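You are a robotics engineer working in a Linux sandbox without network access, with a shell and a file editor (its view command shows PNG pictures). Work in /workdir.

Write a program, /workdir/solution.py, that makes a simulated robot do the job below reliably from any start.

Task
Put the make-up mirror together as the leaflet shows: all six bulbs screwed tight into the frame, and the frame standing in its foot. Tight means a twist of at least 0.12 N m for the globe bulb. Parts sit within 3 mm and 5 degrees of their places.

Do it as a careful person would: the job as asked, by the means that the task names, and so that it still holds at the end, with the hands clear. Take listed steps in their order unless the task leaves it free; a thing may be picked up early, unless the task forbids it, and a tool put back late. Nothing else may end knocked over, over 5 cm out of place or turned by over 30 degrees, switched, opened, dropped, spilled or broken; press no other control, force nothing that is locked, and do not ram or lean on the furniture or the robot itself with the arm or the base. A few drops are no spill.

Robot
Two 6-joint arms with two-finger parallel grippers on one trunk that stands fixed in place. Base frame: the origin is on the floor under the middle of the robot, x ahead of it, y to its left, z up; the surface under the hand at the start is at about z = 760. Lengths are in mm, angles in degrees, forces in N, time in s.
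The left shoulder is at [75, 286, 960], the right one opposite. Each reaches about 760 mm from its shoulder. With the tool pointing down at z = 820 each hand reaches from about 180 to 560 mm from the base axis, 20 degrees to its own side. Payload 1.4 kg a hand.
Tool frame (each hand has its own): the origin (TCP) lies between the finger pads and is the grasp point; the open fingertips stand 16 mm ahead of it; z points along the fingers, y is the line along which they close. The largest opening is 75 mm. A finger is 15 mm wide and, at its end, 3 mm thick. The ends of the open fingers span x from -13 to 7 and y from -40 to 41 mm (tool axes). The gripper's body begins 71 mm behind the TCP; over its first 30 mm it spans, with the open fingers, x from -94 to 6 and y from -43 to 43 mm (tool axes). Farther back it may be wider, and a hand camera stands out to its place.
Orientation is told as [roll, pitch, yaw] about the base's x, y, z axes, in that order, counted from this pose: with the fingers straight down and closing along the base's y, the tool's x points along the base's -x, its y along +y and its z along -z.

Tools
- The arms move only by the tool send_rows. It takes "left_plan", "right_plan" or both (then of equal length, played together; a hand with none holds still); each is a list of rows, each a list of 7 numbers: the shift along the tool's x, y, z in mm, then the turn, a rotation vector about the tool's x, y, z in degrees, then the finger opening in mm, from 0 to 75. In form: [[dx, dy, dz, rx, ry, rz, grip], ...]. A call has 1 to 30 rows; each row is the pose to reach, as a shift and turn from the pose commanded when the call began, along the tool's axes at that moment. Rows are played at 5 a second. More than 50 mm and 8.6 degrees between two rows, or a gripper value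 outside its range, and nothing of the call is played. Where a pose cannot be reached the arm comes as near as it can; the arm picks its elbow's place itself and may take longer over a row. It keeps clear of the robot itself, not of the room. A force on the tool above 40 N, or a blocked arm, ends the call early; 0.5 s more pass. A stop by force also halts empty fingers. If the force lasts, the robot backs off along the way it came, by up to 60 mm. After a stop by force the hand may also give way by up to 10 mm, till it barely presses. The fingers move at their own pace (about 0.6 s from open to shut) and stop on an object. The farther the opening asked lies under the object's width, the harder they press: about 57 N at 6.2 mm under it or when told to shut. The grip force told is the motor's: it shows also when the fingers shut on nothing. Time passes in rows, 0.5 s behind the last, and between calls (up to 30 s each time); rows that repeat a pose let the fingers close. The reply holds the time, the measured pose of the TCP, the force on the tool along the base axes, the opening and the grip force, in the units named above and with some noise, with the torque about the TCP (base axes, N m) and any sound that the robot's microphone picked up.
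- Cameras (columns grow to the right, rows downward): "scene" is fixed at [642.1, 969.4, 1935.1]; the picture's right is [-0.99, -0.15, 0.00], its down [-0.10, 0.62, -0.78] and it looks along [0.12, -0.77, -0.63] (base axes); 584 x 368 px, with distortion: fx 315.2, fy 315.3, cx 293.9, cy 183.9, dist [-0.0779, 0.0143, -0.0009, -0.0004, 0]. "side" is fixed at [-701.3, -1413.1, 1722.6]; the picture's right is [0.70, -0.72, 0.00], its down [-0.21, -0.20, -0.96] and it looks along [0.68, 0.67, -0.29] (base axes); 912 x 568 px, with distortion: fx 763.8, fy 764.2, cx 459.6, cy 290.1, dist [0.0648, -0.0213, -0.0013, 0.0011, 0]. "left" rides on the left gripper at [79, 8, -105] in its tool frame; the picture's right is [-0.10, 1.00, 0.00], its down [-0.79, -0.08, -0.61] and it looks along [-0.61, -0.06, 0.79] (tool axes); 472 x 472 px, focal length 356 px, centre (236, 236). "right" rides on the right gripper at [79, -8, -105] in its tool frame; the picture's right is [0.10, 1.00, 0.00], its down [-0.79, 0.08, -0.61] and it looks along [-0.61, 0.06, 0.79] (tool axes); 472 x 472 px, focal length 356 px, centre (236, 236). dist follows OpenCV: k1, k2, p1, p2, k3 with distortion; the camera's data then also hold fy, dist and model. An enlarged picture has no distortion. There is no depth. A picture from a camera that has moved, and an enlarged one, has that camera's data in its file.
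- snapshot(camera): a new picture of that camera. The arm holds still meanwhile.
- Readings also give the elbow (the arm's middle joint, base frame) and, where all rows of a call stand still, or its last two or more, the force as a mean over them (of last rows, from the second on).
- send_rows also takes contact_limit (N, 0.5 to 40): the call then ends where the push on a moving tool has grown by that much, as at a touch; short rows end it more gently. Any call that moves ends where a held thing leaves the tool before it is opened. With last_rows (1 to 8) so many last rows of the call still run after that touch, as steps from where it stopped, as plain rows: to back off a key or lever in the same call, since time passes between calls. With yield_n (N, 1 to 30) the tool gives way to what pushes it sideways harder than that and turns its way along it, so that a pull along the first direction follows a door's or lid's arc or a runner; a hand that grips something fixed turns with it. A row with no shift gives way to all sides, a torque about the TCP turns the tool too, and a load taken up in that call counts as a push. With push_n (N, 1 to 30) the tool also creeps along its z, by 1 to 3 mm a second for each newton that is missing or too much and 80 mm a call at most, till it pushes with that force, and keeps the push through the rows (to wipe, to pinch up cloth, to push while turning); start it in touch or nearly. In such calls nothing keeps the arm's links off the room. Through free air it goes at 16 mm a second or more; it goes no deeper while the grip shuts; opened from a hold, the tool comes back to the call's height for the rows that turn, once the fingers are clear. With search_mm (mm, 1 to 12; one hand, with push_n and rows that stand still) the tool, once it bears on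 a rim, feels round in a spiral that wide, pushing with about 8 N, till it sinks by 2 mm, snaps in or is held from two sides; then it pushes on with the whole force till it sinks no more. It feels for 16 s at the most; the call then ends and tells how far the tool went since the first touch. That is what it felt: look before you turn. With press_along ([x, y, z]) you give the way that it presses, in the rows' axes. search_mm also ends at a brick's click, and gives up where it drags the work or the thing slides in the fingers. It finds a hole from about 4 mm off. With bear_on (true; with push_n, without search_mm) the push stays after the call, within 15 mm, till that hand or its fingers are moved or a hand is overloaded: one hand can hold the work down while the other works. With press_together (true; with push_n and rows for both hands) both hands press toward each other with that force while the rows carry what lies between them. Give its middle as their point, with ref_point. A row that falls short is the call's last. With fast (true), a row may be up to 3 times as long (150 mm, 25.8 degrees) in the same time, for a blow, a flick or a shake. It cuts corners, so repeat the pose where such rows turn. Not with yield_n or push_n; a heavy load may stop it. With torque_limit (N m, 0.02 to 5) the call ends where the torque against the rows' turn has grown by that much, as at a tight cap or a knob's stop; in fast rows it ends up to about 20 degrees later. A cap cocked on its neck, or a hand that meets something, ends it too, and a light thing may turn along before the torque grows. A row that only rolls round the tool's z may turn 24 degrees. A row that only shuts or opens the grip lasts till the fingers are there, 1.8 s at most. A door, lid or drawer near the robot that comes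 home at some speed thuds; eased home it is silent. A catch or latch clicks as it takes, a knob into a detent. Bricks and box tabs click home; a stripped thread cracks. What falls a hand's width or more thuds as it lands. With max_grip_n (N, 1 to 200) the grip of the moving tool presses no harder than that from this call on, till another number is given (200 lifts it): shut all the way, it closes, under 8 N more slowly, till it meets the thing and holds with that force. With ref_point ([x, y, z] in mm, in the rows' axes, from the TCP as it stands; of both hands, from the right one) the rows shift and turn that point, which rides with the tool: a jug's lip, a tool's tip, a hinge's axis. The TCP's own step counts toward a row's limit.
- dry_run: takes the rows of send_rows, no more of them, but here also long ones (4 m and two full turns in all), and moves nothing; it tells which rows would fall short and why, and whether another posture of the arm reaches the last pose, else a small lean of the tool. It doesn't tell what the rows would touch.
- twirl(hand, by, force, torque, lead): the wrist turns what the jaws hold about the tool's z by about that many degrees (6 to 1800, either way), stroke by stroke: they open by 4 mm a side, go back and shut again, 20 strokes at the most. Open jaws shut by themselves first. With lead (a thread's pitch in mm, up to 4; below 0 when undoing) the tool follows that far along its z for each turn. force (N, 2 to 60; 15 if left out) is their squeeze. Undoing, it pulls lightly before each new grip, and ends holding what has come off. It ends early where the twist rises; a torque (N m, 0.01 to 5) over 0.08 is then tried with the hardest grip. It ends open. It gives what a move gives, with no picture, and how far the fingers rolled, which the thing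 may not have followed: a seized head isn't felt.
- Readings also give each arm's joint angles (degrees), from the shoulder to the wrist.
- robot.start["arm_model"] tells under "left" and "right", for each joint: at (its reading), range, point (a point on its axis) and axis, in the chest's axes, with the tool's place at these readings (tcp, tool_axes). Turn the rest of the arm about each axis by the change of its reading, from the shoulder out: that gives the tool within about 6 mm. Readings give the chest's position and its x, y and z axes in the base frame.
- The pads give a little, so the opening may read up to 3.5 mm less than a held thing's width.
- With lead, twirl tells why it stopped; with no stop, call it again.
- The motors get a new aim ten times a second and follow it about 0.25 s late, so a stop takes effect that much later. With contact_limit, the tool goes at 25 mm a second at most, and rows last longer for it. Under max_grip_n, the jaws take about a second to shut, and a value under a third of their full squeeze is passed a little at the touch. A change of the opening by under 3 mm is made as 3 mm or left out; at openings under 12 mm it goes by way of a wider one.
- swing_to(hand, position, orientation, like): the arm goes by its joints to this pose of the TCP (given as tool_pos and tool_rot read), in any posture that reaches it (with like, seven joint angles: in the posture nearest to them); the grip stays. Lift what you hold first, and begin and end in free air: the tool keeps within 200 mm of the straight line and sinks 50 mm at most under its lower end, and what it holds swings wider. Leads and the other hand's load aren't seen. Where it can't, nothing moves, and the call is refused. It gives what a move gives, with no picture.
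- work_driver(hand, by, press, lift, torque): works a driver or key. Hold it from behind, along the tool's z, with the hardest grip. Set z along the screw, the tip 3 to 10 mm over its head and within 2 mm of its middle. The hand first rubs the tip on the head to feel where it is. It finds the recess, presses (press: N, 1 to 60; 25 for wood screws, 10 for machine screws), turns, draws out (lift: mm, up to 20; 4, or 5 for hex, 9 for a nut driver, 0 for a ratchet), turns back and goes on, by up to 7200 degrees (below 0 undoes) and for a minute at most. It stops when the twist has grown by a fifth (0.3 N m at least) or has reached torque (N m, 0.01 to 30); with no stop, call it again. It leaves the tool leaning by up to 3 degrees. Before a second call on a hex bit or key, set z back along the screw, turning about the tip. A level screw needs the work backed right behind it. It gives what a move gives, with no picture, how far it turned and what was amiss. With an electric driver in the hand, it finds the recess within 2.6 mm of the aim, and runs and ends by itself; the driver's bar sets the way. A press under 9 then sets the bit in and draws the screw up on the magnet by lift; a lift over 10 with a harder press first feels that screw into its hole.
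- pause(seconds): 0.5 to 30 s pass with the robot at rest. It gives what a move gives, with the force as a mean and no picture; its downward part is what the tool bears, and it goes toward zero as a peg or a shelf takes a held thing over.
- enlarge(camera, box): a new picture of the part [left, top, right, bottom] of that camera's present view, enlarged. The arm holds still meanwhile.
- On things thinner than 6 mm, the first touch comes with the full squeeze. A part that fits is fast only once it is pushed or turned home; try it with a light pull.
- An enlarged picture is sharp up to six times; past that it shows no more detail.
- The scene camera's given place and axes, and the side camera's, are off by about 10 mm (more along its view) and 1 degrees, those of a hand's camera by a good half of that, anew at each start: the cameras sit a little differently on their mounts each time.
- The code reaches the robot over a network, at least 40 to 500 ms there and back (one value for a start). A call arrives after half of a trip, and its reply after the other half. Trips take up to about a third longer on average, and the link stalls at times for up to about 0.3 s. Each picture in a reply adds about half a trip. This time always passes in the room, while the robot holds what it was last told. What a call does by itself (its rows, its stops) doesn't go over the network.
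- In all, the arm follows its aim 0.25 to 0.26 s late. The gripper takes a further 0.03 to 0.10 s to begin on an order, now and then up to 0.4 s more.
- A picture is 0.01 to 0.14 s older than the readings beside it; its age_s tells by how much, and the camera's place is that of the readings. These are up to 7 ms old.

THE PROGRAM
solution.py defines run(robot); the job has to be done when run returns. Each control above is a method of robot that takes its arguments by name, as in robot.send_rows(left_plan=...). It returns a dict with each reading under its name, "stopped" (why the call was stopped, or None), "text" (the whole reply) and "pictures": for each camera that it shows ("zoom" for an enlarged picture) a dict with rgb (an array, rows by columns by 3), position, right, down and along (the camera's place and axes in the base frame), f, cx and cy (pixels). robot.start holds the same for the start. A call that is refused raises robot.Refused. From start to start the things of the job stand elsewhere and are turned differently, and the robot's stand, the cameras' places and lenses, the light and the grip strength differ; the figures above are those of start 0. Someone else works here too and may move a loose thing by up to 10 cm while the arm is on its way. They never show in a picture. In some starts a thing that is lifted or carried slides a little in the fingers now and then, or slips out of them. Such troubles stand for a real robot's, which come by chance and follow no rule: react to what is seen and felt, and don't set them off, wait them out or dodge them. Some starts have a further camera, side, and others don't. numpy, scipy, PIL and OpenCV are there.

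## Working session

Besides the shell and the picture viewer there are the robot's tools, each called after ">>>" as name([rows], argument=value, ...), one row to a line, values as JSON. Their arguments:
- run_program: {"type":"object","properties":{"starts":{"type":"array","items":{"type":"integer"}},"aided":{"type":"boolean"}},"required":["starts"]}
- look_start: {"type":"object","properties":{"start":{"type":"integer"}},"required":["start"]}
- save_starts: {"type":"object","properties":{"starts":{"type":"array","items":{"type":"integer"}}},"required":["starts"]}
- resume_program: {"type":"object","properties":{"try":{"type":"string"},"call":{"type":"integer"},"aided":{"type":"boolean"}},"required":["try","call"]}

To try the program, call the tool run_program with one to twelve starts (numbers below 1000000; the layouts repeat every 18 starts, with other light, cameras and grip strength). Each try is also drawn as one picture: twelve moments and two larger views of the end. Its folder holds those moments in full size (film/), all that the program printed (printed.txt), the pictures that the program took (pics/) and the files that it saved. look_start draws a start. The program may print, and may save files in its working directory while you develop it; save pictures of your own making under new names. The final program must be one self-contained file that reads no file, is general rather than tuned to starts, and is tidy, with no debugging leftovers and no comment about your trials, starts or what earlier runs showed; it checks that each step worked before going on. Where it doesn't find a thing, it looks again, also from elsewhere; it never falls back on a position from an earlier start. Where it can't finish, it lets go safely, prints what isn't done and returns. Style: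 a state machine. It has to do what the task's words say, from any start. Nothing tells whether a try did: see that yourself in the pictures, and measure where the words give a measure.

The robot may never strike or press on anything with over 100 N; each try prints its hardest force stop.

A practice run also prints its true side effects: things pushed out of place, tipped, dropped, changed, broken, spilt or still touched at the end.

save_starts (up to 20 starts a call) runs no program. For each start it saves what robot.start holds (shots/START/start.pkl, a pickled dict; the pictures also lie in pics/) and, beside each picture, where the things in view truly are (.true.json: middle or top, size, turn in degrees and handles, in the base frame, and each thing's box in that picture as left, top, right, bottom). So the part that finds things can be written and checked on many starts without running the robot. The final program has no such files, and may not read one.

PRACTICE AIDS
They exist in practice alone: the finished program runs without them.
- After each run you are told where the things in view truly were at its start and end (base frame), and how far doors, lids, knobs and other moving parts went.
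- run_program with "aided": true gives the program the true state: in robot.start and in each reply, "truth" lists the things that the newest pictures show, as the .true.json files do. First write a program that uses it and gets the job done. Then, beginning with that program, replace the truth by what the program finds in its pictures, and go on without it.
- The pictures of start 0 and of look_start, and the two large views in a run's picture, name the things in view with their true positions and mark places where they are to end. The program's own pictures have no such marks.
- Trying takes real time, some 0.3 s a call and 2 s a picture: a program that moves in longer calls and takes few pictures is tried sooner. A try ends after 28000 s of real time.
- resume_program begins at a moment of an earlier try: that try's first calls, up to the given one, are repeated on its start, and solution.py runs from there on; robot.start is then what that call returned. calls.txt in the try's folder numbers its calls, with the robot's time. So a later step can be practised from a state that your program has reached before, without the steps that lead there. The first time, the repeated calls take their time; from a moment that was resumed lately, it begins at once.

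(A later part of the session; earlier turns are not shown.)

```bash
cd /workdir/dev; cat bench.py plan.py
```

```text
# ---------------------------------------------------------------- looking at the table

LYING = np.column_stack([-Z, X, -Y])          # the frame on its back, its tongue to the left
STANDING = pose(p=(0, 0, 157.5))              # the frame in the foot's axes
TRAY_TOP = 18.0
RESTING = {'tray': pose(p=(0, 0, BOARD_Z)), 'foot': pose(p=(0, 0, BOARD_Z)), 'frame': pose(LYING, (0, 0, 812))}
ON_THE_BOARD = [0.2, 0.2, 10, 60, 60, 0.5]    # how far a thing's turn and shift are open when it lies flat
ANYHOW = [8, 8, 10, 60, 60, 15]
WOBBLE = [1, 1, 0.7, 2, 2, 0.7]
TRUNK = Box(pose(), (-200, -200, 0), (70, 200, 2000))
SCAN = [(-80, 330), (60, 330), (60, 150), (-80, 150), (-80, -30), (60, -30),
        (-80, 480), (60, 480), (190, 350), (-80, -200), (60, -200), (-80, -400), (60, -400)]


class Bench:
    """What is known of the things on the table, and the ways of looking at them."""

    def __init__(self, robot):
        self.link, self.world = Link(robot), World()
        self.left, self.right = Arm(self.link, self.world, 'left'), Arm(self.link, self.world, 'right')
        self.loose = []          # poses of the bulbs that lie about
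        self.fitted = set()      # the sockets that hold a bulb

    def other(self, arm):
        return self.right if arm is self.left else self.left

    def mark(self, name):
        return self.world.mark(name)

    def furniture(self):
        if 'tray' not in self.world.nominal:
            return [Box(pose(), (150, -2000, 0), (2000, 2000, 840)), Box(pose(), (490, -2000, 0), (2000, 2000, 1030))]
        board = self.board
        return [TRUNK, Box(board, (-175, -2000, -700), (2000, 2000, TABLE_Z - BOARD_Z)),
                Box(board, (-125, -400, -9), (125, 400, 0)),
                Box(board, (-95, -370, 0), (95, -150, 35)),                                  # the frame's rests
                Box(board @ pose(rot(Y, 17), (128, 0, -9)), (0, -212, 0), (250, 212, 285)),  # the leaflet
                Box(self.mark('tray'), (-64, -95, 0), (64, 95, TRAY_TOP))]

    @property
    def board(self):
        return self.mark('tray') @ pose(p=(0, -230, 0))

    def mirror(self, F=None, fitted=None):
        """The foot and, unless a hand holds it, the frame with its bulbs; or with the frame at F."""
        solids = []
        if 'foot' in self.world.nominal:
            solids.append(Box(self.mark('foot'), (-45, -70, 0), (45, 70, FOOT_HEIGHT)))
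        if F is None and 'frame' in self.world.nominal and self.right.holds != 'frame':
            F = self.mark('frame')
        if F is not None:
            collars = np.array([[*socket + 7 * X, 13] for socket in SOCKETS])
            solids += [Box(F, (FACE_X, -90, -105), (8, 90, 105)), Box(F, (-6, -25, TONGUE_END), (6, 25, 0)),
                       Balls(placed(F, np.vstack([collars, fitted_balls(self.fitted if fitted is None else fitted)])))]
        return solids

    def strays(self, but=None):
        return [Balls(placed(B, BULB_BALLS)) for B in self.loose if B is not but]

    def solids(self, arm):
        """All that the arm has to keep clear of."""
        other = self.other(arm)
        return self.furniture() + self.mirror() + self.strays() + [Balls(other.balls(other.q), ARM_GAP)]

    def travel(self, arm, T, **options):
        arm.travel(T, self.solids(arm), **options)

    def park(self, arm):
        """Takes the arm up and out to its own side."""
        T = pose(tilted(0, 25), (330, 390 if arm is self.left else -390, 1030))
        if np.linalg.norm(arm.tool[:3, 3] - T[:3, 3]) > 40:
            self.travel(arm, T)

    def look_at(self, arm, target, distance, azimuth, elevation, shunned=(), blockers=()):
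        """Turns the arm's camera on the target and takes a picture."""
        solids = self.solids(arm) + list(shunned)
        for T in arm.viewpoints(target, azimuth, elevation, distance):
            sight = np.column_stack([np.linspace(target, apply(T, CAMERA_PLACE), 30)[3:], np.full(27, 5.0)])
            if arm.room(T, solids) > CLEARANCE + 5 and all(blocker.gap(sight) > 0 for blocker in blockers):
                self.travel(arm, T)
                return arm.view()
        raise Trouble(f'the {arm.hand} camera gets no view of {target.round()}')

    def covered(self, arm, view, name):
        """The view with all that may cover a landmark marked in it."""
        balls = [placed(B, BULB_BALLS) for B in self.loose]
        for each in (self.left, self.right):
            if each is not arm:
                balls.append(placed(each.tool, hand_balls(round(each.opening))))
            if each.holds != name:
                balls.append(placed(each.tool, each.load))
        if 'frame' in self.world.nominal and self.right.holds != 'frame':
            balls.append(placed(self.mark('frame'), fitted_balls(self.fitted) if name == 'frame' else FRAME_BALLS))
        return view.behind(placed(inv(arm.camera), np.vstack(balls)))

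    def match(self, arm, view, name, T=None, pixels=45):
        """The fit of a landmark that the view shows close to its known pose, or to T; else None."""
        C = inv(arm.camera) @ (self.mark(name) if T is None else T)
        view = self.covered(arm, view, name)
        P, uv, _ = image_edges(view, MODELS[name], C)
        if (view.shows(uv) & (P[:, 2] > 20)).sum() < 50:
            return None
        fit = locate(view, MODELS[name], C, pixels)
        return fit if fit.share > 0.42 and fit.count > 35 else None

    def confirm(self, arm, view, name):
        """Takes in the view of a landmark that may have shifted a little; returns the fit."""
        fit = self.match(arm, view, name)
        self.world.loosen(name, WOBBLE if name == 'frame' else [0, 0, 0.5, 1.5, 1.5, 0])
        if not fit or self.world.observe(arm.hand, arm.q, arm.eye, name, fit, 8) > 8:
            raise Trouble(f'the {name} is not where it was')
        return fit

    def glance(self, arm, view):
        """Takes in the tray and the foot, where the view happens to show them."""
        for name in ('tray', 'foot'):
            fit = self.match(arm, view, name, pixels=15)
            if fit and fit.share > 0.6:
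                self.world.observe(arm.hand, arm.q, arm.eye, name, fit, 5)

    def discover(self, arm, name, places, resting=None):
        """Looks at these places in turn till a landmark shows that rests in its usual way, or in this one."""
        for place in places:
            T = shifted(RESTING[name] if resting is None else resting, (*place[:2], 0))
            view = self.look_at(arm, T[:3, 3], 430, 0.4 * arm.azimuth_to(T[:3, 3]), -62 if resting is None else -30)
            C = inv(arm.camera) @ spot(view, arm.camera, MODELS[name], T, 220, range(-36, 37, 6))
            fit = locate(view, MODELS[name], C, pixels=12)
            if fit.share > 0.5 and fit.count > 0.3 * len(MODELS[name].front):
                if name not in self.world.nominal or self.world.observe(arm.hand, arm.q, arm.eye, name, fit, 6) > 6:
                    seen = arm.camera @ fit.C
                    turn = rot(Z, rotvec(seen[:3, :3] @ T[:3, :3].T)[2])
                    self.world.place(name, pose(turn @ T[:3, :3], (*seen[:2, 3], T[2, 3])),
                                     ANYHOW if name == 'frame' else ON_THE_BOARD)
                    self.world.observe(arm.hand, arm.q, arm.eye, name, fit, 9)
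                return
        raise Trouble(f'the {name} is not to be seen')

    def globe(self, arm, near, across, view=None):
        """The place of the globe that the arm's camera shows near this point."""
        middle = find_globe(view or arm.view(), apply(inv(arm.camera), near), across, 8)
        if middle is None:
            raise Trouble('the bulb is not where it should be')
        return apply(arm.camera, middle)

    def possible_axes(self, middle):
        """The ways in which a bulb with its globe here can point without reaching into the furniture."""
        solids = self.furniture() + self.mirror()
        axes = [axis for axis in ALL_AXES if min(solid.gap(np.array([[*middle + 29 * axis, 6]])) for solid in solids) > -4]
        if (abs(apply(inv(self.mark('tray')), middle)[:2]) < (50, 80)).all():
            return [axis for axis in axes if axis[2] > -0.4] + [-Z]
        return axes or ALL_AXES

    def inspect(self, arm, near):
        """The pose of the bulb that lies near this point, seen from above and from its side; or None."""
        views, joints_at, middles = [], [], []
        azimuth, elevation, across = 0.6 * arm.azimuth_to(near), -80, 22
        for _ in range(2):
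            others = [Balls(placed(B, BULB_BALLS)) for B in self.loose if np.linalg.norm(B[:3, 3] - near) > 25]
            view = self.look_at(arm, near, 215, azimuth, elevation, blockers=self.mirror() + others)
            self.glance(arm, view)
            middle = find_globe(view, apply(inv(arm.camera), near), across, 18)
            if middle is None:
                return None
            views, joints_at, middles = [*views, view], [*joints_at, arm.q], [*middles, middle]
            cameras = [self.world.tool(arm.hand, q) @ inv(arm.eye) for q in joints_at]
            near = crossing(cameras, middles)
            sights = [(v, shifted(c, near - apply(c, m))) for v, c, m in zip(views, cameras, middles)]
            B = find_stem(sights, near, self.possible_axes(near))
            aside = (bearing(B[:3, 2])[0] - azimuth) % 180 - 90
            azimuth, elevation, across = azimuth + np.clip(aside, -55, 55), -42, 14
        return B

    def may_hold_bulb(self, points):
        """Whether each of these points lies over the open table, off the frame and the known bulbs."""
        x, y, _ = apply(inv(self.board), points).T
        allowed = (x > -185) & (x < np.where(abs(y) < 225, 125, 260)) & (abs(y) < 600)
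        allowed &= (abs(apply(inv(self.mark('frame')), points)) > (45, 100, 115)).any(1)
        for B in self.loose:
            allowed &= np.linalg.norm(points[:, :2] - B[:2, 3], axis=1) > 22
        return allowed

    def scan(self):
        """Looks over the table till all the bulbs that aren't in the frame are known."""
        self.loose = []
        for x, y in SCAN:
            if len(self.loose) + len(self.fitted) >= len(SOCKETS):
                return
            arm, target = self.left if y > -100 else self.right, apply(self.board, (x, y, GLOBE))
            self.park(self.other(arm))
            view = self.look_at(arm, target, 310, 0.4 * arm.azimuth_to(target), -72)
            self.glance(arm, view)
            for near in spot_globes(view, arm.camera, BOARD_Z + 21, self.may_hold_bulb):
                B = self.inspect(arm, near) if self.may_hold_bulb(near[None])[0] else None
                if B is not None and all(np.linalg.norm(B[:3, 3] - known[:3, 3]) > 20 for known in self.loose):
                    self.loose.append(B)


# ---------------------------------------------------------------- choosing grasps

HELD = np.array([-3.0, 0.0, 7.0])     # where a globe sits between the fingers
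SLANT = 28.0                          # degrees between the fingers and the axis of a bulb that is screwed
BULB_OPENING, ROLL_OPENING = 46.0, 54.0
APPROACH = pose(p=(0, 0, -55))
HOLES = [(x, y, TRAY_TOP + 15.7) for x in (35, -35) for y in (-65, 0, 65)]   # globes that rest on the tray's holes
HANDOVER = [(x, y, GLOBE) for x in (-85, -35) for y in (85, 30, -25)]
UNREADY = 50.0


def slanted(slant=SLANT):
    """The pose, in the tool's axes, of a bulb that is held for screwing."""
    return pose(rot(Y, -slant), HELD)


def grasp_room(arm, T, solids):
    """The least gap on the way into the grasp T and up out of it."""
    room = arm.room(T, solids, BULB_OPENING) if T[2, 2] < -0.4 else -99.0
    for way, spare in ((T @ pose(p=-15 * Z), 0), (T @ APPROACH, 6), (shifted(T, 50 * Z), 6)):
        if room > -9:
            room = min(room, arm.room(way, solids, BULB_OPENING) - spare)
    return room


def screwing_grasp(arm, B, solids):
    """A tool pose that takes the bulb as it has to be held for screwing, or None."""
    for slant, spin in product((SLANT, 32, 24, 36), (0, -20, 20, -45, 45, -90, 90, -135, 135, 180)):
        T = B @ pose(rot(Z, spin)) @ inv(slanted(slant))
        if grasp_room(arm, T, solids) > 0:
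            return T
    return None


def any_grasps(arm, B, solids):
    """Pairs of a rating and a tool pose that takes the bulb by its globe, the best first."""
    grasps = []
    for yaw, tilt, lean, deep in product(range(-135, 136, 15), (-15, 0, 15, 30, 45), (0, -25, 25), (7, 11)):
        R = tilted(yaw, tilt) @ rot(X, lean)
        skew = abs(R[:, 1] @ B[:3, 2])
        if skew < 0.55:
            T = pose(R, B[:3, 3] - R @ (-2, 0, deep))
            room = grasp_room(arm, T, solids)
            if room > -8:
                grasps.append((min(room, 4) - abs(tilt - 15) / 40 - abs(lean) / 20 - 3 * skew - (deep - 7) / 2, T))
    return sorted(grasps, key=lambda grasp: -grasp[0])


def setting_down(arm, held, B, solids):
    """The most upright tool pose that gives the held bulb the pose B and keeps clear, or None."""
    poses = sorted((B @ pose(rot(Z, spin)) @ inv(held) for spin in range(0, 360, 20)), key=lambda T: T[2, 2])
    return next((T for T in poses[:3] if grasp_room(arm, T, solids) > 0), None)


class Planner(Bench):
    """Chooses how the bulbs are laid out, and how the left hand turns them."""

    def finished(self):
        """The furniture, and the mirror as it will stand."""
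        return self.furniture() + self.mirror(self.mark('foot') @ STANDING, range(len(SOCKETS)))

    def awkwardness(self, B, solids):
        """Under UNREADY where a bulb lies out of the way and can be taken for screwing."""
        azimuth, elevation = bearing(B[:3, 2])
        cost = abs(azimuth + 10) / 15 + abs(elevation + 16) / 10 + np.linalg.norm(B[:3, 3] - self.mark('tray')[:3, 3]) / 40
        aside = abs(apply(inv(self.mark('foot')), B[:3, 3])[1]) > 155
        return cost if aside and screwing_grasp(self.left, B, solids) is not None else cost + UNREADY

    def resting_places(self, but=None):
        """Pairs of an awkwardness and a free pose for a bulb, the least awkward first."""
        others, places = self.strays(but), []
        solids, near = self.finished() + others, self.mirror() + others
        middles = [*apply(self.mark('tray'), HOLES), *apply(self.board, HANDOVER)]
        for middle, azimuth, elevation in product(middles, range(-100, 81, 15), (-16, 18)):
            B = bulb_pose(middle, heading(azimuth, elevation))
            if all(solid.gap(placed(B, BULB_BALLS)) > 9 for solid in near):
                places.append((self.awkwardness(B, solids), B))
        return sorted(places, key=lambda place: place[0])

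    def best_move(self, arm, B, limit):
        """A rating, grasp, place and release for laying a bulb less awkwardly than limit; or None."""
        solids = self.furniture() + self.mirror() + self.strays(B)
        grasps = any_grasps(arm, B, solids)
        places = [place for place in self.resting_places(B) if place[0] < limit - 1] if grasps else []
        moves = []
        for rating, T in grasps[:40]:
            if moves and rating < max(move[0] for move in moves):
                break
            for cost, place in places:
                release = setting_down(arm, inv(T) @ B, place, solids)
                if release is not None:
                    moves.append((rating - 0.3 * min(cost, 12), T, place, release))
                    break
        return max(moves, key=lambda move: move[0], default=None)

    def urgency(self, B):
        """Low for a bulb that is hemmed in by the tray or the foot, but not by other bulbs."""
        globe = np.array([[*B[:3, 3], GLOBE]])
        fixed, movable = ([solid.gap(globe) for solid in solids] for solids in (self.furniture()[-1:] + self.mirror(), self.strays(B)))
        return min(30, *fixed) - 1.5 * min([25, *movable])

    def on_axis(self, socket, out):
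        """The point on a socket's axis so far out of its mouth."""
        return apply(self.mark('frame'), SOCKETS[socket] - out * X)

    def facing(self, point, roll, held):
        """The tool's pose that has the held bulb's globe at the point, and its axis square to the frame."""
        axis = held[:3, 2]
        across = unit(Y - axis * axis[1])
        return (pose(self.mark('frame')[:3, :3] @ rot(X, roll) @ rot(Y, 90), point)
                @ inv(pose(np.column_stack([np.cross(across, axis), across, axis]), held[:3, 3])))

    def stroke_range(self, socket, held):
        """The rolls about a socket's axis between which the left hand turns a bulb."""
        solids = self.furniture() + self.mirror(fitted=self.fitted - {socket}) + self.strays()

        def free(roll):
            for out in (18, 45):
                T = self.facing(self.on_axis(socket, out), roll, held)
                q = self.world.readings('left', T)
                if self.left.room(T, solids, ROLL_OPENING) < 2 or q[4] > 156 or q[2] < 36:
                    return False
            return True

        rolls = {roll for roll in range(-110, 61, 5) if free(roll)}
        for span in range(85, 29, -5):
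            starts = [roll for roll in rolls if rolls >= set(range(roll, roll + span + 1, 5))]
            if starts:
                start = min(starts, key=lambda roll: abs(roll + 70))
                return start, start + span
        raise Trouble('the left hand has no room to turn the bulb')
```

```bash
cd /workdir/dev; cat job.py
```

```text
# ---------------------------------------------------------------- handling the bulbs

CARRY_GRIP, TURN_GRIP = 15.0, 6.0
THREAD_START, SEATED = 30.0, 24.2     # how far a globe's middle is out of the socket's mouth
TWIST_RISE = 0.14                     # N m over the twist of a bulb that still turns freely


class Handler(Planner):
    """The moves that the states are made of."""

    def look_again(self, arm, B):
        """Inspects a loose bulb anew and returns its present pose."""
        self.park(self.other(arm))
        seen = self.inspect(arm, B[:3, 3])
        if seen is None:
            raise Trouble('a bulb is no longer where it lay')
        self.loose = [seen if known is B else known for known in self.loose]
        return seen

    def pick(self, arm, B, T):
        """Takes up the bulb at the pose B, with the tool at about T."""
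        arm.grip, middle, held = BULB_OPENING, B[:3, 3], inv(T) @ B
        self.travel(arm, T @ APPROACH)
        for back, step, across in ((16, 10, 12), (0, 4, 6)):
            seen = self.globe(arm, middle, across)
            ray = unit(seen - arm.camera[:3, 3])
            middle = seen - 0.4 * ray * (ray @ (seen - middle))
            T = shifted(T, middle - apply(T, held[:3, 3]))
            arm.line(T @ pose(p=-back * Z), step)
        arm.settle(T, within=1.2, tries=2)
        arm.shut(CARRY_GRIP)
        if not 28 < arm.opening < 37:
            raise Trouble('the fingers missed the globe')
        arm.holds, arm.held = 'bulb', held
        self.loose = [known for known in self.loose if known is not B]
        arm.line(shifted(T, 50 * Z), 14)
        self.check_hold(arm)

    def check_hold(self, arm, view=None):
        """Finds the globe between the fingers anew."""
        middle = self.globe(arm, apply(arm.tool, arm.held[:3, 3]), 9, view)
        arm.held = pose(arm.held[:3, :3], apply(inv(arm.tool), middle))

    def put_down(self, arm, place, T):
        """Lays the held bulb at the pose place, with the tool at about T."""
        self.travel(arm, shifted(T, 35 * Z))
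        view = arm.view()
        self.glance(arm, view)
        self.check_hold(arm, view)
        T = shifted(T, place[:3, 3] + Z - apply(T, arm.held[:3, 3]))
        arm.through([shifted(T, 15 * Z), T], 5)
        arm.settle(T, within=1.2, tries=2)
        arm.open(BULB_OPENING)
        arm.line(arm.tool @ APPROACH, 12)
        self.loose.append(pose(place[:3, :3], self.globe(arm, place[:3, 3], 14)))

    def watch(self, socket, held):
        """Sets the right camera to see a socket from the side, past the left hand."""
        first, last = self.stroke_range(socket, held)
        poses = [self.facing(self.on_axis(socket, out), roll, held) for out in (22, 75) for roll in (first, (first + last) / 2, last)]
        sweep = [self.left.balls(q) for q in (self.world.readings('left', T) for T in poses) if q is not None]
        body = Balls(placed(poses[0], hand_balls(46)[hand_balls(46)[:, 2] < -35]), 10)
        view = self.look_at(self.right, self.on_axis(socket, 20), 300, 64, -15, [Balls(np.vstack(sweep), ARM_GAP)], [body])
        self.confirm(self.right, view, 'frame')

    def side_view(self, socket):
        """An enlarged picture of a socket from the right camera, and that camera's pose in the frame's axes."""
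        view = self.right.view()
        fit = self.match(self.right, view, 'frame')
        if not fit:
            raise Trouble('the frame is not where it was')
        zoom = self.right.zoom(view, self.on_axis(socket, 20), 100)
        C = refine([self.covered(self.right, each, 'frame') for each in (view, zoom)], FRAME, fit.C, (4, 3, 2, 2)).C
        hand = C @ inv(self.mark('frame')) @ self.left.tool
        self.left.hide_hand(zoom, hand, [np.sign(inv(hand)[1, 3])])
        return zoom, inv(C)

    def depth(self, socket):
        """How far the globe of the bulb in a socket is out of the mouth."""
        zoom, camera = self.side_view(socket)
        middle = find_globe(zoom, apply(inv(camera), SOCKETS[socket] - 28 * X), 10, 4)
        if middle is None:
            return np.inf
        ray = camera[:3, :3] @ middle
        return np.linalg.lstsq(np.column_stack([ray, X]), SOCKETS[socket] - camera[:3, 3], rcond=None)[0][1]

    def measure_hold(self, socket, rolls):
        """Shows the held bulb to the right camera at these rolls to find its axis. Returns how far
        the socket seems to shift, by the left arm's errors, from the last roll to the first."""
        arm, normals, sights = self.left, [], []
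        for roll in rolls:
            arm.line(self.facing(self.on_axis(socket, 50), roll, arm.held), 15)
            self.world.drift('left', 0.3)
            view = arm.view()
            sights.append((arm.q, apply(inv(arm.eye) @ self.confirm(arm, view, 'frame').C, SOCKETS[socket])))
            self.check_hold(arm, view)
            zoom, camera = self.side_view(socket)
            tool = inv(self.mark('frame')) @ arm.tool
            normals.append(tool[:3, :3].T @ axis_plane(zoom, camera, tool @ arm.held))
        axis = unit(np.linalg.solve(np.eye(3) + 25 * sum(np.outer(n, n) for n in normals), arm.held[:3, 2]))
        arm.held = bulb_pose(arm.held[:3, 3], axis)
        if abs(axis[1]) > 0.25 or not 14 < np.degrees(np.arctan2(-axis[0], axis[2])) < 45:
            raise Trouble('the bulb sits askew in the fingers')
        return np.subtract(*[apply(self.world.tool('left', q), mouth) for q, mouth in sights])

    def line_up(self, socket, roll):
        """Brings the cap's tip just before the socket's mouth. Returns the left arm's error there."""
        arm, error, out = self.left, np.zeros(3), CAP_END + 6
        for _ in range(4):
            T = self.facing(self.on_axis(socket, out) + error, roll, arm.held)
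            arm.line(T, 4, 3)
            arm.settle(T, apply(arm.held, CAP_END * Z), 0.6)
            view = arm.view()
            self.check_hold(arm, view)
            fit = self.match(arm, view, 'frame', pixels=15)
            zoom, camera = self.side_view(socket)
            believed = apply(arm.tool, arm.held[:3, 3])
            middle = find_globe(zoom, apply(inv(self.mark('frame') @ camera), believed - error), 8, 4)
            if not fit or middle is None:
                raise Trouble('the bulb is not to be seen before its socket')
            seen = crossing([inv(fit.C), camera], [apply(arm.eye, arm.held[:3, 3]), middle])
            error = believed - apply(self.mark('frame'), seen)
            if np.linalg.norm((seen - SOCKETS[socket])[1:]) < 1.0:
                break
        return error

    def roll(self, rolls, points, held, **options):
        """Rolls the left hand about the axis of a bulb whose globe goes from the first point to the second."""
        n = int(abs(rolls[1] - rolls[0]) / 6.2) + 2
        poses = [self.facing(point, roll, held) for point, roll in zip(np.linspace(*points, n), np.linspace(*rolls, n))]
        self.left.follow([self.left.solve(T) for T in poses[1:]], **options)

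    def back_off(self, arm):
        """Draws a hand back out of what it is close to."""
        if arm.gaps(arm.q, self.furniture() + self.mirror() + self.strays()).min() < 12:
            ways = [arm.tool @ APPROACH, shifted(arm.tool, 50 * Z)]
            if arm.holds == 'bulb':
                ways = [shifted(arm.tool, -45 * (arm.tool @ arm.held)[:3, 2]), *ways]
            arm.line(max(ways, key=lambda T: min(arm.room(T, self.solids(arm), margin=0), 12)), 10)


# ---------------------------------------------------------------- the job

COLLAR_GRASP = pose(tilted(0, 70), (-10.3, -68, 0)) @ pose(p=(1.5, 0, -15.5))   # the tool in the frame's axes
TONGUE_CORNER = pose(p=(0, -25, TONGUE_END))
SLOT_DEPTH = 24.5
ORDER = (1, 3, 5, 0, 2, 4)            # the right column first, each from the bottom up
TRAY_PLACES = [(465, 210), (380, 300), (560, 120), (560, 300), (380, 120)]
MOST_TROUBLES, MOST_MOVES = 14, 30


class Job(Handler):
    """The state machine: a state is a method that does one step and returns the next state."""

    def __init__(self, robot):
        super().__init__(robot)
        self.standing, self.tight = False, set()
        self.twists = {socket: [] for socket in ORDER}
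        self.arm = self.bulb = self.socket = self.lay_at = None     # what the next state works on
        self.troubles = self.moves = 0

    def run(self, state):
        while state:
            try:
                state = state()
            except Trouble as trouble:
                print(f'{state.__name__}: {trouble}')
                self.troubles += 1
                state = self.recover if self.troubles < MOST_TROUBLES else self.give_up

    def around(self, name, offset):
        """Places at which to look for a thing that belongs at this offset on the board."""
        usual = apply(self.board, offset)
        first = self.mark(name)[:3, 3] if name in self.world.nominal else usual
        return [first, usual + (-70, 70, 0), usual + (-70, -70, 0), usual]

    def survey(self):
        for arm in (self.left, self.right):
            if arm.eye is None:
                arm.view()
            self.park(arm)
        if 'tray' not in self.world.nominal:
            self.discover(self.left, 'tray', TRAY_PLACES)
        self.discover(self.left, 'tray', self.around('tray', (0, 230, 0)))
        if self.standing:
            self.find_standing()
        else:
            self.discover(self.left, 'foot', self.around('foot', (60, 0, 0)))
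            self.park(self.left)
            self.discover(self.right, 'foot', self.around('foot', (60, 0, 0)))
            self.discover(self.right, 'frame', self.around('frame', (0, -250, 0)))
        self.scan()
        return self.choose

    def find_standing(self):
        """Finds the standing frame, and makes sure that it is all the way down in its foot."""
        self.discover(self.left, 'frame', self.around('frame', (60, 0, 0)), RESTING['foot'] @ STANDING)

    def choose(self):
        """Picks the next step: finish a bulb, lay the bulbs out, stand the frame, fit a bulb, check."""
        self.socket = next((k for k in ORDER if k not in self.tight), None)
        if self.socket is None:
            return self.check
        if self.socket in self.fitted:
            return self.screw
        solids = self.finished()
        if self.plan_move(lambda B: solids):
            return self.move_bulb
        if not self.standing:
            return self.take_frame
        for self.bulb in sorted(self.loose, key=lambda B: B[0, 3]):
            if screwing_grasp(self.left, self.bulb, solids + self.strays(self.bulb)) is not None:
                return self.fetch
        if self.plan_move(lambda B: solids + self.strays(B)):
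            return self.move_bulb
        raise Trouble('there is no bulb that can be taken')

    def plan_move(self, solids_for):
        """Whether a bulb that can't be taken for screwing among its solids can be laid better."""
        for self.bulb in sorted(self.loose, key=self.urgency) if self.moves < MOST_MOVES else []:
            self.limit = self.awkwardness(self.bulb, solids_for(self.bulb))
            for self.arm in (self.left, self.right):
                if self.limit >= UNREADY and self.best_move(self.arm, self.bulb, self.limit):
                    return True
        return False

    def move_bulb(self):
        self.moves += 1
        B = self.look_again(self.arm, self.bulb)
        move = self.best_move(self.arm, B, self.limit)
        if move:
            _, grasp, place, release = move
            self.pick(self.arm, B, grasp)
            self.put_down(self.arm, place, release)
        return self.choose

    def take_frame(self):
        arm = self.right
        self.park(self.left)
        for azimuth in (25, -35):
            self.confirm(arm, self.look_at(arm, self.mark('frame')[:3, 3], 310, azimuth, -62), 'frame')
        arm.grip = 45.0
        self.travel(arm, shifted(self.mark('frame') @ COLLAR_GRASP, 70 * Z))
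        for height, step in ((20, 15), (0, 6)):
            self.confirm(arm, arm.view(), 'frame')
            arm.line(shifted(self.mark('frame') @ COLLAR_GRASP, height * Z), step)
        self.lay_at = self.mark('frame') @ COLLAR_GRASP
        arm.settle(self.lay_at, within=1, tries=2)
        arm.shut(200)
        if not 19 < arm.opening < 26:
            raise Trouble('the fingers missed the collar')
        arm.holds, arm.held = 'frame', inv(COLLAR_GRASP)
        self.check_frame_hold()
        for T in self.carry_poses():
            self.carry(T)
        return self.stand_frame

    def carry_poses(self):
        """The right tool's poses on the way from the frame's rests to beside the foot."""
        halfway = pose(rot(Y, -50) @ LYING, apply(self.board, (-20, -250, 176))) @ pose(p=(15, 68, 0))
        return [shifted(self.lay_at, 55 * Z), halfway @ COLLAR_GRASP, pose(p=apply(self.board, (45, -150, 216))) @ COLLAR_GRASP]

    def carry(self, T):
        self.travel(self.right, T, step=20, turn=4)
        self.check_frame_hold()

    def check_frame_hold(self):
        """Finds the frame's pose in the right hand anew."""
        arm = self.right
        fit = self.match(arm, arm.view(), 'frame', arm.tool @ arm.held)
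        if not fit or not 19 < arm.opening < 26:
            raise Trouble('the frame has slipped')
        arm.held = inv(arm.eye) @ fit.C

    def watch_slot(self):
        """Sets the left camera to see the slot, and returns the foot's pose in that camera's axes."""
        arm = self.left
        final = self.mark('foot') @ STANDING
        shunned = [Balls(placed(shifted(final, up * Z), FRAME_BALLS), 15) for up in (0, 55)]
        shunned += [Balls(self.right.balls(self.right.solve(shifted(final @ COLLAR_GRASP, up * Z))), ARM_GAP) for up in (0, 55)]
        view = self.look_at(arm, apply(self.mark('foot'), (0, 0, 50)), 350, -55, -27, shunned)
        fit = self.confirm(arm, view, 'foot')
        views = [view, arm.zoom(view, apply(self.mark('foot'), (0, 0, 30)), 180)]
        return refine([self.covered(arm, each, 'foot') for each in views], FOOT, fit.C, (4, 3, 2, 2)).C

    def see_tongue(self, foot):
        """Corrects the frame's pose in the right hand by what the left camera sees of it and the
        foot. Returns the frame's pose in the foot's axes."""
        arm, view = self.left, self.left.view()
        views = [view, arm.zoom(view, apply(self.mark('foot'), (0, 0, 45)), 180)]
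        fit = self.match(arm, view, 'frame', self.right.tool @ self.right.held)
        now = refine([self.covered(arm, each, 'foot') for each in views], FOOT, foot, (8, 5, 3, 2), (0.5, 10))
        if not fit or now.share < 0.3:
            raise Trouble('the tongue is not to be seen over the slot')
        if np.linalg.norm(now.C[:3, 3] - foot[:3, 3]) > 2.5:
            foot[:] = now.C
        return inv(foot) @ refine([self.covered(arm, each, 'frame') for each in views], FRAME, fit.C, (4, 3, 2, 2)).C

    def stand_frame(self):
        """Sets one corner of the tongue into the slot, feels it home, and lowers the frame."""
        arm = self.right
        foot = self.watch_slot()

        def at(x, y, height, tilt):
            corner = pose(rot(X, tilt), (x, y - 25, FOOT_HEIGHT + height))
            return self.mark('foot') @ corner @ inv(TONGUE_CORNER) @ inv(arm.held)

        self.travel(arm, at(0, 5, 30, 0), step=20, turn=4)
        for height in (14, 7, 4):
            arm.held = inv(arm.tool) @ self.mark('foot') @ self.see_tongue(foot)
            arm.line(at(0, 5, height, 6), 4, 2)
            arm.settle(at(0, 5, height, 6), (arm.held @ TONGUE_CORNER)[:3, 3], tries=3)
        feel = [(x, 5, -9, 6) for x in (0, 4, -4, 7, -7, 0)] + [(0, -4, -9, 6), (0, -4, -12, 0), (0, 0, -15, 0)]
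        arm.through([at(*point) for point in feel], 2, 1, touching=True)
        if (self.see_tongue(foot) @ TONGUE_CORNER)[2, 3] > FOOT_HEIGHT - 4:
            raise Trouble('the tongue did not find the slot')
        arm.line(at(0, 0, -SLOT_DEPTH - 6, 0), 2, 1, touching=True)
        if self.see_tongue(foot)[2, 3] > STANDING[2, 3] + 4:
            raise Trouble('the tongue did not go down')
        arm.open(40)
        self.standing = True
        self.world.place('frame', self.mark('foot') @ STANDING, [2, 2, 1, 4, 4, 1])
        arm.line(arm.tool @ APPROACH, 10)
        self.park(arm)
        self.check_standing()
        return self.choose

    def check_standing(self):
        """Makes sure that the frame stands all the way down in its foot; returns the picture."""
        arm = self.left
        view = self.look_at(arm, apply(self.mark('foot'), (0, 0, 175)), 400, -30, -20)
        foot, frame = self.confirm(arm, view, 'foot'), self.confirm(arm, view, 'frame')
        self.off = off = difference(inv(foot.C) @ frame.C @ pose(p=(0, 0, -130)), STANDING @ pose(p=(0, 0, -130)))
        if np.linalg.norm(off[:3]) > 5 or np.linalg.norm(off[4:]) > 4:
            raise Trouble('the frame does not sit right in its foot')
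        return view

    def fetch(self):
        B = self.look_again(self.left, self.bulb)
        T = screwing_grasp(self.left, B, self.finished() + self.strays(B))
        if T is None:
            return self.choose
        self.pick(self.left, B, T)
        return self.start_bulb

    def start_bulb(self):
        """Sets the held bulb into its socket and gives it the first turn."""
        arm, socket = self.left, self.socket
        self.watch(socket, arm.held)
        first, last = self.stroke_range(socket, arm.held)
        self.travel(arm, self.facing(self.on_axis(socket, 75), last, arm.held))
        shift = self.measure_hold(socket, (last, first))
        first, last = self.stroke_range(socket, arm.held)
        pushed = THREAD_START - 2 - 0.045 * (SOCKETS[socket][2] + 137)      # the frame leans back through its play
        for _ in range(3):
            error = self.line_up(socket, first)
            feel = [self.on_axis(socket, THREAD_START - 1) + 1.2 * heading(90, a) for a in range(0, 360, 90)]
            points = [self.on_axis(socket, CAP_END), *feel, self.on_axis(socket, pushed)]
            arm.through([self.facing(point + error, first, arm.held) for point in points], 1.5, touching=True)
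            if self.depth(socket) < THREAD_START + 1.5:
                break
        else:
            raise Trouble('the cap does not go into the socket')
        arm.shut(TURN_GRIP)
        arm.holds = None
        self.fitted.add(socket)
        start = self.on_axis(socket, pushed) + error
        self.roll((first, last), (start, start + shift), arm.held, touching=True)
        arm.line(self.facing(self.on_axis(socket, THREAD_START - 2) + error + shift, last, arm.held), 2, touching=True)
        arm.open(ROLL_OPENING)
        return self.screw

    def screw(self):
        """Turns the bulb stroke by stroke, till it is seated and the fingers slip on it."""
        arm, socket, held = self.left, self.socket, slanted()
        first, last = self.stroke_range(socket, held)
        end = self.on_axis(socket, 27)
        if np.linalg.norm(apply(arm.tool, HELD) - end) > 25:
            self.watch(socket, held)
            arm.grip = ROLL_OPENING
            self.travel(arm, self.facing(self.on_axis(socket, 85), last, held))
            view = arm.view()
            self.confirm(arm, view, 'frame')
            end = self.globe(arm, self.on_axis(socket, 27), 10, view)
        arm.line(self.facing(self.globe(arm, end, 12), last, held), 8, 3)
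        inward, twists = self.mark('frame')[:3, 0], self.twists[socket]
        shift, grip, stiff, out = np.zeros(3), TURN_GRIP, False, np.inf
        for stroke in range(int(2400 / (last - first))):
            end = self.globe(arm, apply(arm.tool, HELD), 9)
            self.roll((last, first), (end, end - shift), held)
            start = self.globe(arm, apply(arm.tool, HELD), 9)
            shift = end - start - inward * (inward @ (end - start))
            arm.settle(self.facing(start, first, held), HELD, 0.8, 2)
            if stiff or stroke % 3 == 0:
                out = self.depth(socket)
            arm.shut(grip)
            self.roll((first, last), (start, start + shift + 1.5 * inward), held, touching=True)
            twists.append(-inward @ arm.reading('moment'))
            arm.open(ROLL_OPENING)
            was_stiff, stiff = stiff, twists[-1] > np.median(twists[:7]) + TWIST_RISE
            if was_stiff and stiff and out < SEATED:
                self.tight.add(socket)
                arm.line(shifted(arm.tool, -55 * inward), 12)
                return self.choose
        raise Trouble('the bulb does not get tight')

    def check(self):
        self.park(self.right)
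        self.check_standing()
        self.park(self.left)
        print('The mirror stands in its foot, with all six bulbs tight.')

    def recover(self):
        raise SystemExit

    def give_up(self):
        return None


def run(robot):
    job = Job(robot)
    job.run(job.survey)
```

```bash
cd /workdir/dev; cat dbg.py dbg2.py lib.py sheet.py; ls ../runs | tail -20
```

```text
# ======== debugging layer (not part of the final program)
import pickle, time
np.set_printoptions(precision=2,suppress=True,linewidth=200)
LOG=[]
_call=Link.call
def _logcall(s,name,**kw):
    r=_call(s,name,**kw)
    e={k:v for k,v in s.now.items() if k not in('pictures','arm_model')}; e.update(call=name,kw=kw); LOG.append(e)
    extra=[l for l in r['text'].split('\n') if not l.startswith(('time_s','left_','right_','chest','left joints','right joints','truth','head pan'))]
    if r['stopped'] or (extra and name not in('snapshot','enlarge')): print('  #',len(LOG),name,'STOP' if r['stopped'] else '',' | '.join(extra)[:300])
    return r
Link.call=_logcall
CAMS={}
_view=Arm.view
def _logview(a):
    v=_view(a); CAMS[len(LOG)]=dict(hand=a.hand,camera=a.camera,eye=a.eye,opening=a.opening,q=a.q); return v
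Arm.view=_logview
_observe=World.observe
def _logobs(w,hand,q,eye,name,fit,gate=6.0):
    before=difference(w.tool(hand,q)@inv(eye)@fit.C,w.mark(name))
    d=_observe(w,hand,q,eye,name,fit,gate)
    if VERBOSE or d>4: print(f'  obs #{len(LOG)} {hand} {name} share {fit.share:.2f} n {fit.count} d {d:.1f}{" REJECTED" if d>=gate else ""} off',before,'res',difference(w.tool(hand,q)@inv(eye)@fit.C,w.mark(name))[3:])
    return d
World.observe=_logobs
VERBOSE=False
def show(a,tag='',T=None):
    print(f"{tag} #{len(LOG)} t={a.link.now['time_s']} {a.hand}",a.tool[:3,3],'' if T is None else difference(a.tool,T),'lag',a.aim-a.q,'F',a.reading('ft_force'),'M',a.reading('moment'),'open',a.opening,a.reading('grasp_force'))
def truth(b,tag='',key='pink'):
    print(tag,[(t['name'][-5:],t['centre'],t['yaw'],t['tilt']) for t in b.link.now.get('truth',[]) if key in t['name'] or ('bulb' in t['name'] and t['centre'][2]>830)])
def _plain(o): return {k:v for k,v in vars(o).items() if not isinstance(v,(Link,World,Arm,Bench)) and not callable(v)}
def keep(b,tag,**k):
    d=dict(bench=_plain(b),world=_plain(b.world),left=_plain(b.left),right=_plain(b.right),**k)
    pickle.dump(d,open(f'state_{tag}.pkl','wb')); print('KEEP',tag,'call',len(LOG)+globals().get('BASE',0))
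def restore(b,d):
    for k,o in(('bench',b),('world',b.world),('left',b.left),('right',b.right)): vars(o).update(d[k])
def dump():
    pickle.dump(LOG,open('log.pkl','wb')); pickle.dump(CAMS,open('cams.pkl','wb'))

# ---- debugging of the job
def _wrap(cls,name,after=None):
    f=getattr(cls,name)
    def g(s,*a,**k):
        r=f(s,*a,**k)
        if after: after(s,r,*a,**k)
        return r
    g.__name__=name; setattr(cls,name,g)
def _b(j,B): return '(%d,%d,%d %d/%d)'%(*apply(inv(j.board),B[:3,3]).round(),*bearing(B[:3,2]).round())
def _p(*a): print(' ',f'#{len(LOG)}',*a)
_wrap(Job,'scan',lambda j,r:_p('scan',*[_b(j,B) for B in j.loose]))
_wrap(Job,'look_again',lambda j,r,arm,B:_p(arm.hand,'again',_b(j,B),_b(j,r)))
_wrap(Job,'pick',lambda j,r,arm,B,T:_p('picked',arm.held[:3,3],'meant',apply(inv(T),B[:3,3]),'open',arm.opening,'z',T[:3,2],'axis',arm.held[:3,2]))
_wrap(Job,'put_down',lambda j,r,arm,pl,T:_p('put',_b(j,pl),j.loose[-1][:3,3]-pl[:3,3]))
_wrap(Job,'check_frame_hold',lambda j,r:_p('frame hold',difference(inv(j.right.held),COLLAR_GRASP),j.right.opening))
_wrap(Job,'see_tongue',lambda j,r,f:_p('tongue',difference(r@TONGUE_CORNER,pose(None,(0,-25,32))),'F',j.right.reading('ft_force')))
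_wrap(Job,'check_standing',lambda j,r:_p('standing',j.off))
_wrap(Job,'watch',lambda j,r,k,h:_p('watch',k,bearing(j.on_axis(k,20)-j.right.camera[:3,3]),round(np.linalg.norm(j.on_axis(k,20)-j.right.camera[:3,3])),j.stroke_range(k,h)))
_wrap(Job,'measure_hold',lambda j,r,k,rolls:_p('hold',j.left.held[:3,3],'slant %.1f side %.1f'%(np.degrees(np.arctan2(-j.left.held[0,2],j.left.held[2,2])),np.degrees(j.left.held[1,2])),'shift',r))
_wrap(Job,'line_up',lambda j,r,k,roll:_p('lined up, error',r))
_wrap(Job,'depth',lambda j,r,k:_p('depth %.1f'%r))
_wrap(Job,'screw',lambda j,r:_p('twists',np.array(j.twists[j.socket])))
def _plainjob(j):
    d=_plain(j); d['arm']=j.arm and j.arm.hand; return d
def keepjob(j,state):
    n=len(LOG)+globals().get('BASE',0)
    pickle.dump(dict(bench=_plainjob(j),world=_plain(j.world),left=_plain(j.left),right=_plain(j.right),state=state,call=n),open(f'state_{n}.pkl','wb')); return n
def _state(name):
    f=getattr(Job,name)
    def g(j):
        if name!='choose': print(name,'call',keepjob(j,name),'t',j.link.now['time_s'])
        return f(j)
    g.__name__=name; setattr(Job,name,g)
for _n in('survey','choose','move_bulb','take_frame','stand_frame','fetch','start_bulb','screw','check','recover','give_up','undo'):
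    if hasattr(Job,_n): _state(_n)
def run(robot):
    global BASE
    j=Job(robot); state='survey'
    if 'STATE' in globals():
        restore(j,STATE); j.arm=j.arm and getattr(j,j.arm); state=STATE['state']; BASE=STATE['call']
    try: j.run(getattr(j,state))
    except SystemExit: pass
    finally: keepjob(j,'recover'); dump()
import json,glob,pickle,time,sys
for f in('kin','vis','bulb','space','world','arm','bench'): exec(open(f'/workdir/dev/{f}.py').read())
import os
if os.path.exists('/workdir/dev/job.py'): exec(open('/workdir/dev/plan.py').read()); exec(open('/workdir/dev/job.py').read())
np.set_printoptions(precision=2,suppress=True,linewidth=200)
def rundir(r):
    r=str(r); return glob.glob(f'/workdir/runs/{int(r.split("_")[0]):03d}_start{r.split("_")[1] if "_" in r else "*"}')[0]
def load(f):
    d=json.load(open(f[:-4]+'.json')); d['rgb']=cv2.imread(f)[:,:,::-1]; return View(d)
def logof(r): return pickle.load(open(rundir(r)+'/log.pkl','rb'))
def pics(r):
    d=rundir(r); L=logof(r)
    f=sorted([x for x in glob.glob(d+'/pics/*.png') if '/000_' not in x],key=lambda x:int(x.split('/')[-1].split('_')[0]))
    S=[(i+1,e) for i,e in enumerate(L) if e['call'] in('snapshot','enlarge')]
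    return {i:(x,e) for x,(i,e) in zip(f[-len(S):],S)}
def cams(r): return pickle.load(open(rundir(r)+'/cams.pkl','rb'))
def draw(v,M,C,k=2,im=None):
    if im is None: im=cv2.resize(v.rgb.astype(np.uint8)[:,:,::-1],None,fx=k,fy=k,interpolation=cv2.INTER_CUBIC)
    _,uv,n=image_edges(v,M,C); off,ok=find_edges(v,M,uv,n,2); ok&=abs(off)<1.2
    for p,o,s in zip(uv,ok,v.shows(uv)): cv2.circle(im,tuple(np.clip((p*k+(k-1)/2)*8,-1e5,1e5).astype(int)),10,(0,255,0) if o else (0,0,255) if s else (255,0,0),-1,cv2.LINE_AA,3)
    return im
def drawb(v,cam,T,k=2,im=None): return draw(v,bulb_outline(apply(inv(T),cam[:3,3])),inv(cam)@T,k,im)
from sheet import sheet
def tile(ims,cols,size=None,f='/workdir/tmp/a.png'):
    size=size or ims[0].shape[1]; ims=[cv2.resize(i,(size,size*i.shape[0]//i.shape[1]),interpolation=cv2.INTER_AREA) for i in ims]
    ims+=[ims[0]*0]*(-len(ims)%cols); cv2.imwrite(f,np.vstack([np.hstack(ims[i:i+cols]) for i in range(0,len(ims),cols)]))
class FakeRobot:
    def __init__(s,e): s.start=e
def bench(r,tag='end',at=-1):
    b=Bench(FakeRobot(logof(r)[at])); d=pickle.load(open(rundir(r)+f'/state_{tag}.pkl','rb'))
    for k,o in(('bench',b),('world',b.world),('left',b.left),('right',b.right)): vars(o).update(d[k])
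    b.saved=d; return b
def sight(r,i,P=None,C=None):
    P=P or pics(r); C=C or cams(r); c=C[max(k for k in C if k<=i)]; v=load(P[i][0])
    for side in (1,-1):
        finger=(FINGER+[0,c['opening']/2,0])*[1,side,1]; v.hide(apply(c['eye'],finger[:6])); v.hide(apply(c['eye'],finger[[0,3,4,5,6,7]]))
    v.hide(apply(c['eye'],[[x,y,z] for x in(-94,4) for y in(-70,70) for z in(-62,-75)]))
    return v,c['camera']
import sys,cv2,numpy as np,os
def sheet(files,out,cols=3,size=None):
    ims=[cv2.imread(f) if isinstance(f,str) else f for f in files]
    if size: ims=[cv2.resize(i,(size,int(i.shape[0]*size/i.shape[1])),interpolation=cv2.INTER_AREA if i.shape[1]>size else cv2.INTER_CUBIC) for i in ims]
    for i,f in zip(ims,files):
        if isinstance(f,str): cv2.putText(i,os.path.basename(f)[:-4],(3,14),0,0.5,(0,255,255),1)
    H=max(i.shape[0] for i in ims);W=max(i.shape[1] for i in ims)
    ims=[np.pad(i,((0,H-i.shape[0]),(0,W-i.shape[1]),(0,0))) for i in ims]
    while len(ims)%cols: ims.append(np.zeros_like(ims[0]))
    cv2.imwrite(out,np.vstack([np.hstack(ims[i:i+cols]) for i in range(0,len(ims),cols)]))
if __name__=='__main__':
    sheet(sys.argv[3:],'/workdir/tmp/a.png',int(sys.argv[1]),int(sys.argv[2]))
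025_start2
025_start3
025_start4
025_start5
026_start10
026_start11
026_start12
026_start13
026_start14
026_start15
026_start16
026_start17
026_start6
026_start7
026_start8
026_start9
027_start0
027_start1
027_start2
027_start3
```

```bash
cd /workdir/runs; for i in 0 1 2 3; do echo == $i; cat 027_start$i/printed.txt | cut -c1-260; done; ls 027_start0
```

```text
== 0
survey call 0 t 0.0
  obs #28 left tray share 0.74 n 87 d 5.6 REJECTED off [ 0.85 -2.07  0.35 -0.76 -5.21 -6.4 ] res [-0.76 -5.21 -6.4 ]
  #54 scan (-99,207,18 -97/-20) (-5,391,16 47/-21) (-102,362,17 -51/0) (87,203,17 124/-21) (-24,18,16 -174/0) (-6,-64,17 93/-20)
move_bulb call 54 t 121.1
  obs #56 left foot share 0.90 n 173 d 4.5 off [-2.75 -0.94 -0.23 -0.23  1.67  1.11] res [-0.17  0.09  1.03]
  #58 left again (-6,-64,17 93/-20) (-7,-63,17 93/-20)
  #68 picked [2.24 0.01 2.88] meant [-2.  0.  7.] open 32.6 z [ 0.35 -0.61 -0.71] axis [ 0.83  0.43 -0.35]
  #76 put (-35,165,34 35/-16) [-1.72 -3.05 -3.43]
move_bulb call 76 t 167.4
  #80 left again (-37,162,31 35/-16) (-35,165,32 36/-14)
  #88 picked [-2.79  0.   11.3 ] meant [-2. -0. 11.] open 32.3 z [ 0.22  0.13 -0.97] axis [-0.87  0.1   0.49]
  #96 put (-35,230,34 -10/-16) [ 1.33 -1.78 -1.48]
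move_bulb call 96 t 207.4
  obs #100 left tray share 0.92 n 129 d 4.1 off [-0.2   0.37 -0.15  2.24 -2.43 -1.64] res [ 0.68 -0.92 -0.83]
  #100 left again (-34,229,32 -10/-16) (-34,231,34 -11/-15)
  #109 picked [-4.49 -0.19  6.97] meant [-2.  0.  7.] open 32.0 z [ 0.  0. -1.] axis [-0.96  0.07  0.26]
  #116 put (-35,230,34 -10/-16) [1.26 1.   0.45]
move_bulb call 116 t 244.3
  #120 left again (87,205,18 124/-21) (88,201,15 126/-19)
  #129 picked [-2.81 -0.17  6.58] meant [-2.  0.  7.] open 33.0 z [ 0.43 -0.25 -0.87] axis [ 0.91  0.39 -0.14]
move_bulb: the bulb is not where it should be
recover call 136 t 284.1
== 1
survey call 0 t 0.0
  obs #20 left tray share 0.61 n 90 d 5.0 REJECTED off [ 1.93 -2.35  1.41  4.78  1.72 -5.13] res [ 4.78  1.72 -5.13]
  #48 scan (-19,349,16 -153/-20) (92,311,15 -168/18) (102,154,15 162/-19) (-88,-4,16 76/0) (-103,85,17 -118/-19) (-5,-22,17 -167/-1)
move_bulb call 48 t 122.1
  #52 left again (-5,-22,17 -167/-1) (-5,-23,17 -167/-1)
  #60 picked [-0.09  0.08  8.42] meant [-2.  0.  7.] open 32.6 z [ 0.5   0.   -0.87] axis [ 0.85 -0.22 -0.47]
  #68 put (-35,230,34 -85/-16) [-0.02  2.19 -0.59]
move_bulb call 68 t 175.7
  #72 left again (-19,349,16 -153/-20) (-22,348,17 -153/-20)
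  #80 picked [-3.79  0.09  5.22] meant [-2.  0.  7.] open 32.6 z [ 0.13  0.22 -0.97] axis [0.85 0.51 0.12]
  #90 put (-35,165,34 20/-16) [ 0.32  1.57 -1.42]
move_bulb call 90 t 230.3
  #94 left again (91,311,15 -168/18) (92,312,13 -168/17)
  #104 picked [-3.7  -0.06  7.65] meant [-2.  0. 11.] open 32.6 z [ 0.25 -0.07 -0.97] axis [ 0.74 -0.44 -0.51]
move_bulb: the bulb is not where it should be
recover call 113 t 286.2
== 2
survey call 0 t 0.0
  obs #28 left tray share 0.83 n 132 d 4.2 off [ 0.24  1.39 -0.08  6.35 -0.08  3.36] res [-0.1   0.22  1.6 ]
  obs #32 left foot share 1.00 n 128 d 4.2 off [-0.84  1.04 -0.44 -5.11  2.51  0.74] res [-2.47  1.    1.75]
  #50 scan (-15,355,16 93/-19) (-97,285,16 41/0) (-105,23,17 -128/-19) (-108,146,15 134/0) (-63,103,17 23/0) (-29,39,17 -147/1)
move_bulb call 50 t 121.3
  #54 left again (-63,103,17 23/0) (-63,103,17 22/0)
  #64 picked [-3.01 -0.68  8.47] meant [-2.  0.  7.] open 32.2 z [ 0.25  0.07 -0.97] axis [-0.96  0.12  0.26]
  #73 put (-35,230,34 -10/-16) [ 2.05  0.95 -0.28]
move_bulb call 73 t 170.8
  #77 left again (-108,146,15 134/0) (-108,145,16 134/-1)
  #85 picked [-4.47 -0.21  7.21] meant [-2.  0.  7.] open 32.2 z [ 0.  0. -1.] axis [1.   0.02 0.02]
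  #94 put (35,295,34 -70/-16) [-1.21 -1.67 -2.64]
move_bulb call 94 t 222.3
  #98 left again (33,293,31 -70/-16) (36,293,33 -68/-15)
  #106 picked [-4.65 -0.27  6.74] meant [-2.  0.  7.] open 32.2 z [ 0.  0. -1.] axis [-0.96  0.11  0.26]
  #115 put (-35,165,34 -10/-16) [-18.1    8.22   0.48]
move_bulb call 115 t 274.2
  #119 left again (-30,39,17 -147/1) (-29,39,16 -147/1)
  #129 picked [-5.31 -0.29  3.48] meant [-2. -0.  7.] open 32.2 z [ 0.  0. -1.] axis [ 1.   -0.06 -0.01]
  #137 put (-35,295,34 -70/-16) [-1.59 -0.58 -2.48]
move_bulb call 137 t 325.1
  #141 left again (-37,294,31 -70/-16) (-35,295,32 -73/-13)
  #149 picked [-2.81 -0.01  8.4 ] meant [-2.  0. 11.] open 31.8 z [ 0.07 -0.25 -0.97] axis [-0.88  0.03  0.48]
  #158 put (35,230,34 -10/-16) [ 0.09  2.08 -0.45]
move_bulb call 158 t 371.4
  #162 left again (-106,22,17 -128/-19) (-106,24,17 -128/-19)
  #172 picked [-2.19 -0.06  5.17] meant [-2. -0.  7.] open 32.6 z [ 0.  0. -1.] axis [-0.94  0.11  0.32]
  #181 put (-35,295,34 -10/-16) [-0.62 -0.33 -0.09]
take_frame call 181 t 421.6
  #193 frame hold [ 3.13  0.05 -1.87 -1.27  0.32 -0.45] 22.6
  #195 frame hold [ 3.13  0.25 -2.2  -1.26  0.42 -0.34] 22.6
  #197 frame hold [ 3.42  0.87 -2.14 -2.75  0.47 -0.75] 22.6
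  #200 frame hold [ 3.22  1.33 -2.08 -2.    0.45  0.3 ] 22.6
stand_frame call 200 t 461.5
  #206 tongue [-0.16  0.41 -0.09 -3.53 10.51 28.92] F [-3.1, -3.9, -3.5]
  #211 tongue [ 6.19  0.29  0.09 -1.66  8.12 12.84] F [4.1, 3.8, -3.5]
  #217 tongue [ 5.91 -0.22  0.02  1.25  3.03  9.73] F [-3.1, -1.7, -1.6]
  #222 tongue [ -0.48   0.47   0.52   0.04   2.11 -12.48] F [-3.4, -4.2, -1.7]
  #225 tongue [ -0.71   0.8    0.49   0.01   2.56 -22.91] F [-0.7, 0.2, 2.0]
stand_frame: the foot is not where it was
recover call 231 t 520.5
== 3
survey call 0 t 0.0
  #52 scan (-106,229,16 170/-21) (-112,281,18 135/0) (-119,166,16 8/1) (39,376,16 58/-19) (-86,96,17 6/-1) (-50,-57,18 -176/0)
move_bulb call 52 t 118.8
  #56 left again (-86,96,17 6/-1) (-86,98,17 7/0)
  #66 picked [-2.55 -0.23  7.27] meant [-2.  0.  7.] open 32.2 z [ 0.26  0.   -0.97] axis [-0.96  0.12  0.25]
  #75 put (-35,230,34 -10/-16) [-0.15  0.83  0.18]
move_bulb call 75 t 166.6
  #79 left again (-50,-57,18 -176/0) (-50,-58,18 -176/0)
  #87 picked [-0.63 -0.26  8.13] meant [-2.  0.  7.] open 32.2 z [ 0.5   0.   -0.87] axis [ 0.86 -0.08 -0.51]
move_bulb: the bulb is not where it should be
recover call 96 t 215.6
calls.txt
cams.pkl
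film
film.png
log.pkl
pics
printed.txt
solution.py
state_0.pkl
state_116.pkl
state_136.pkl
state_54.pkl
state_76.pkl
state_96.pkl
```

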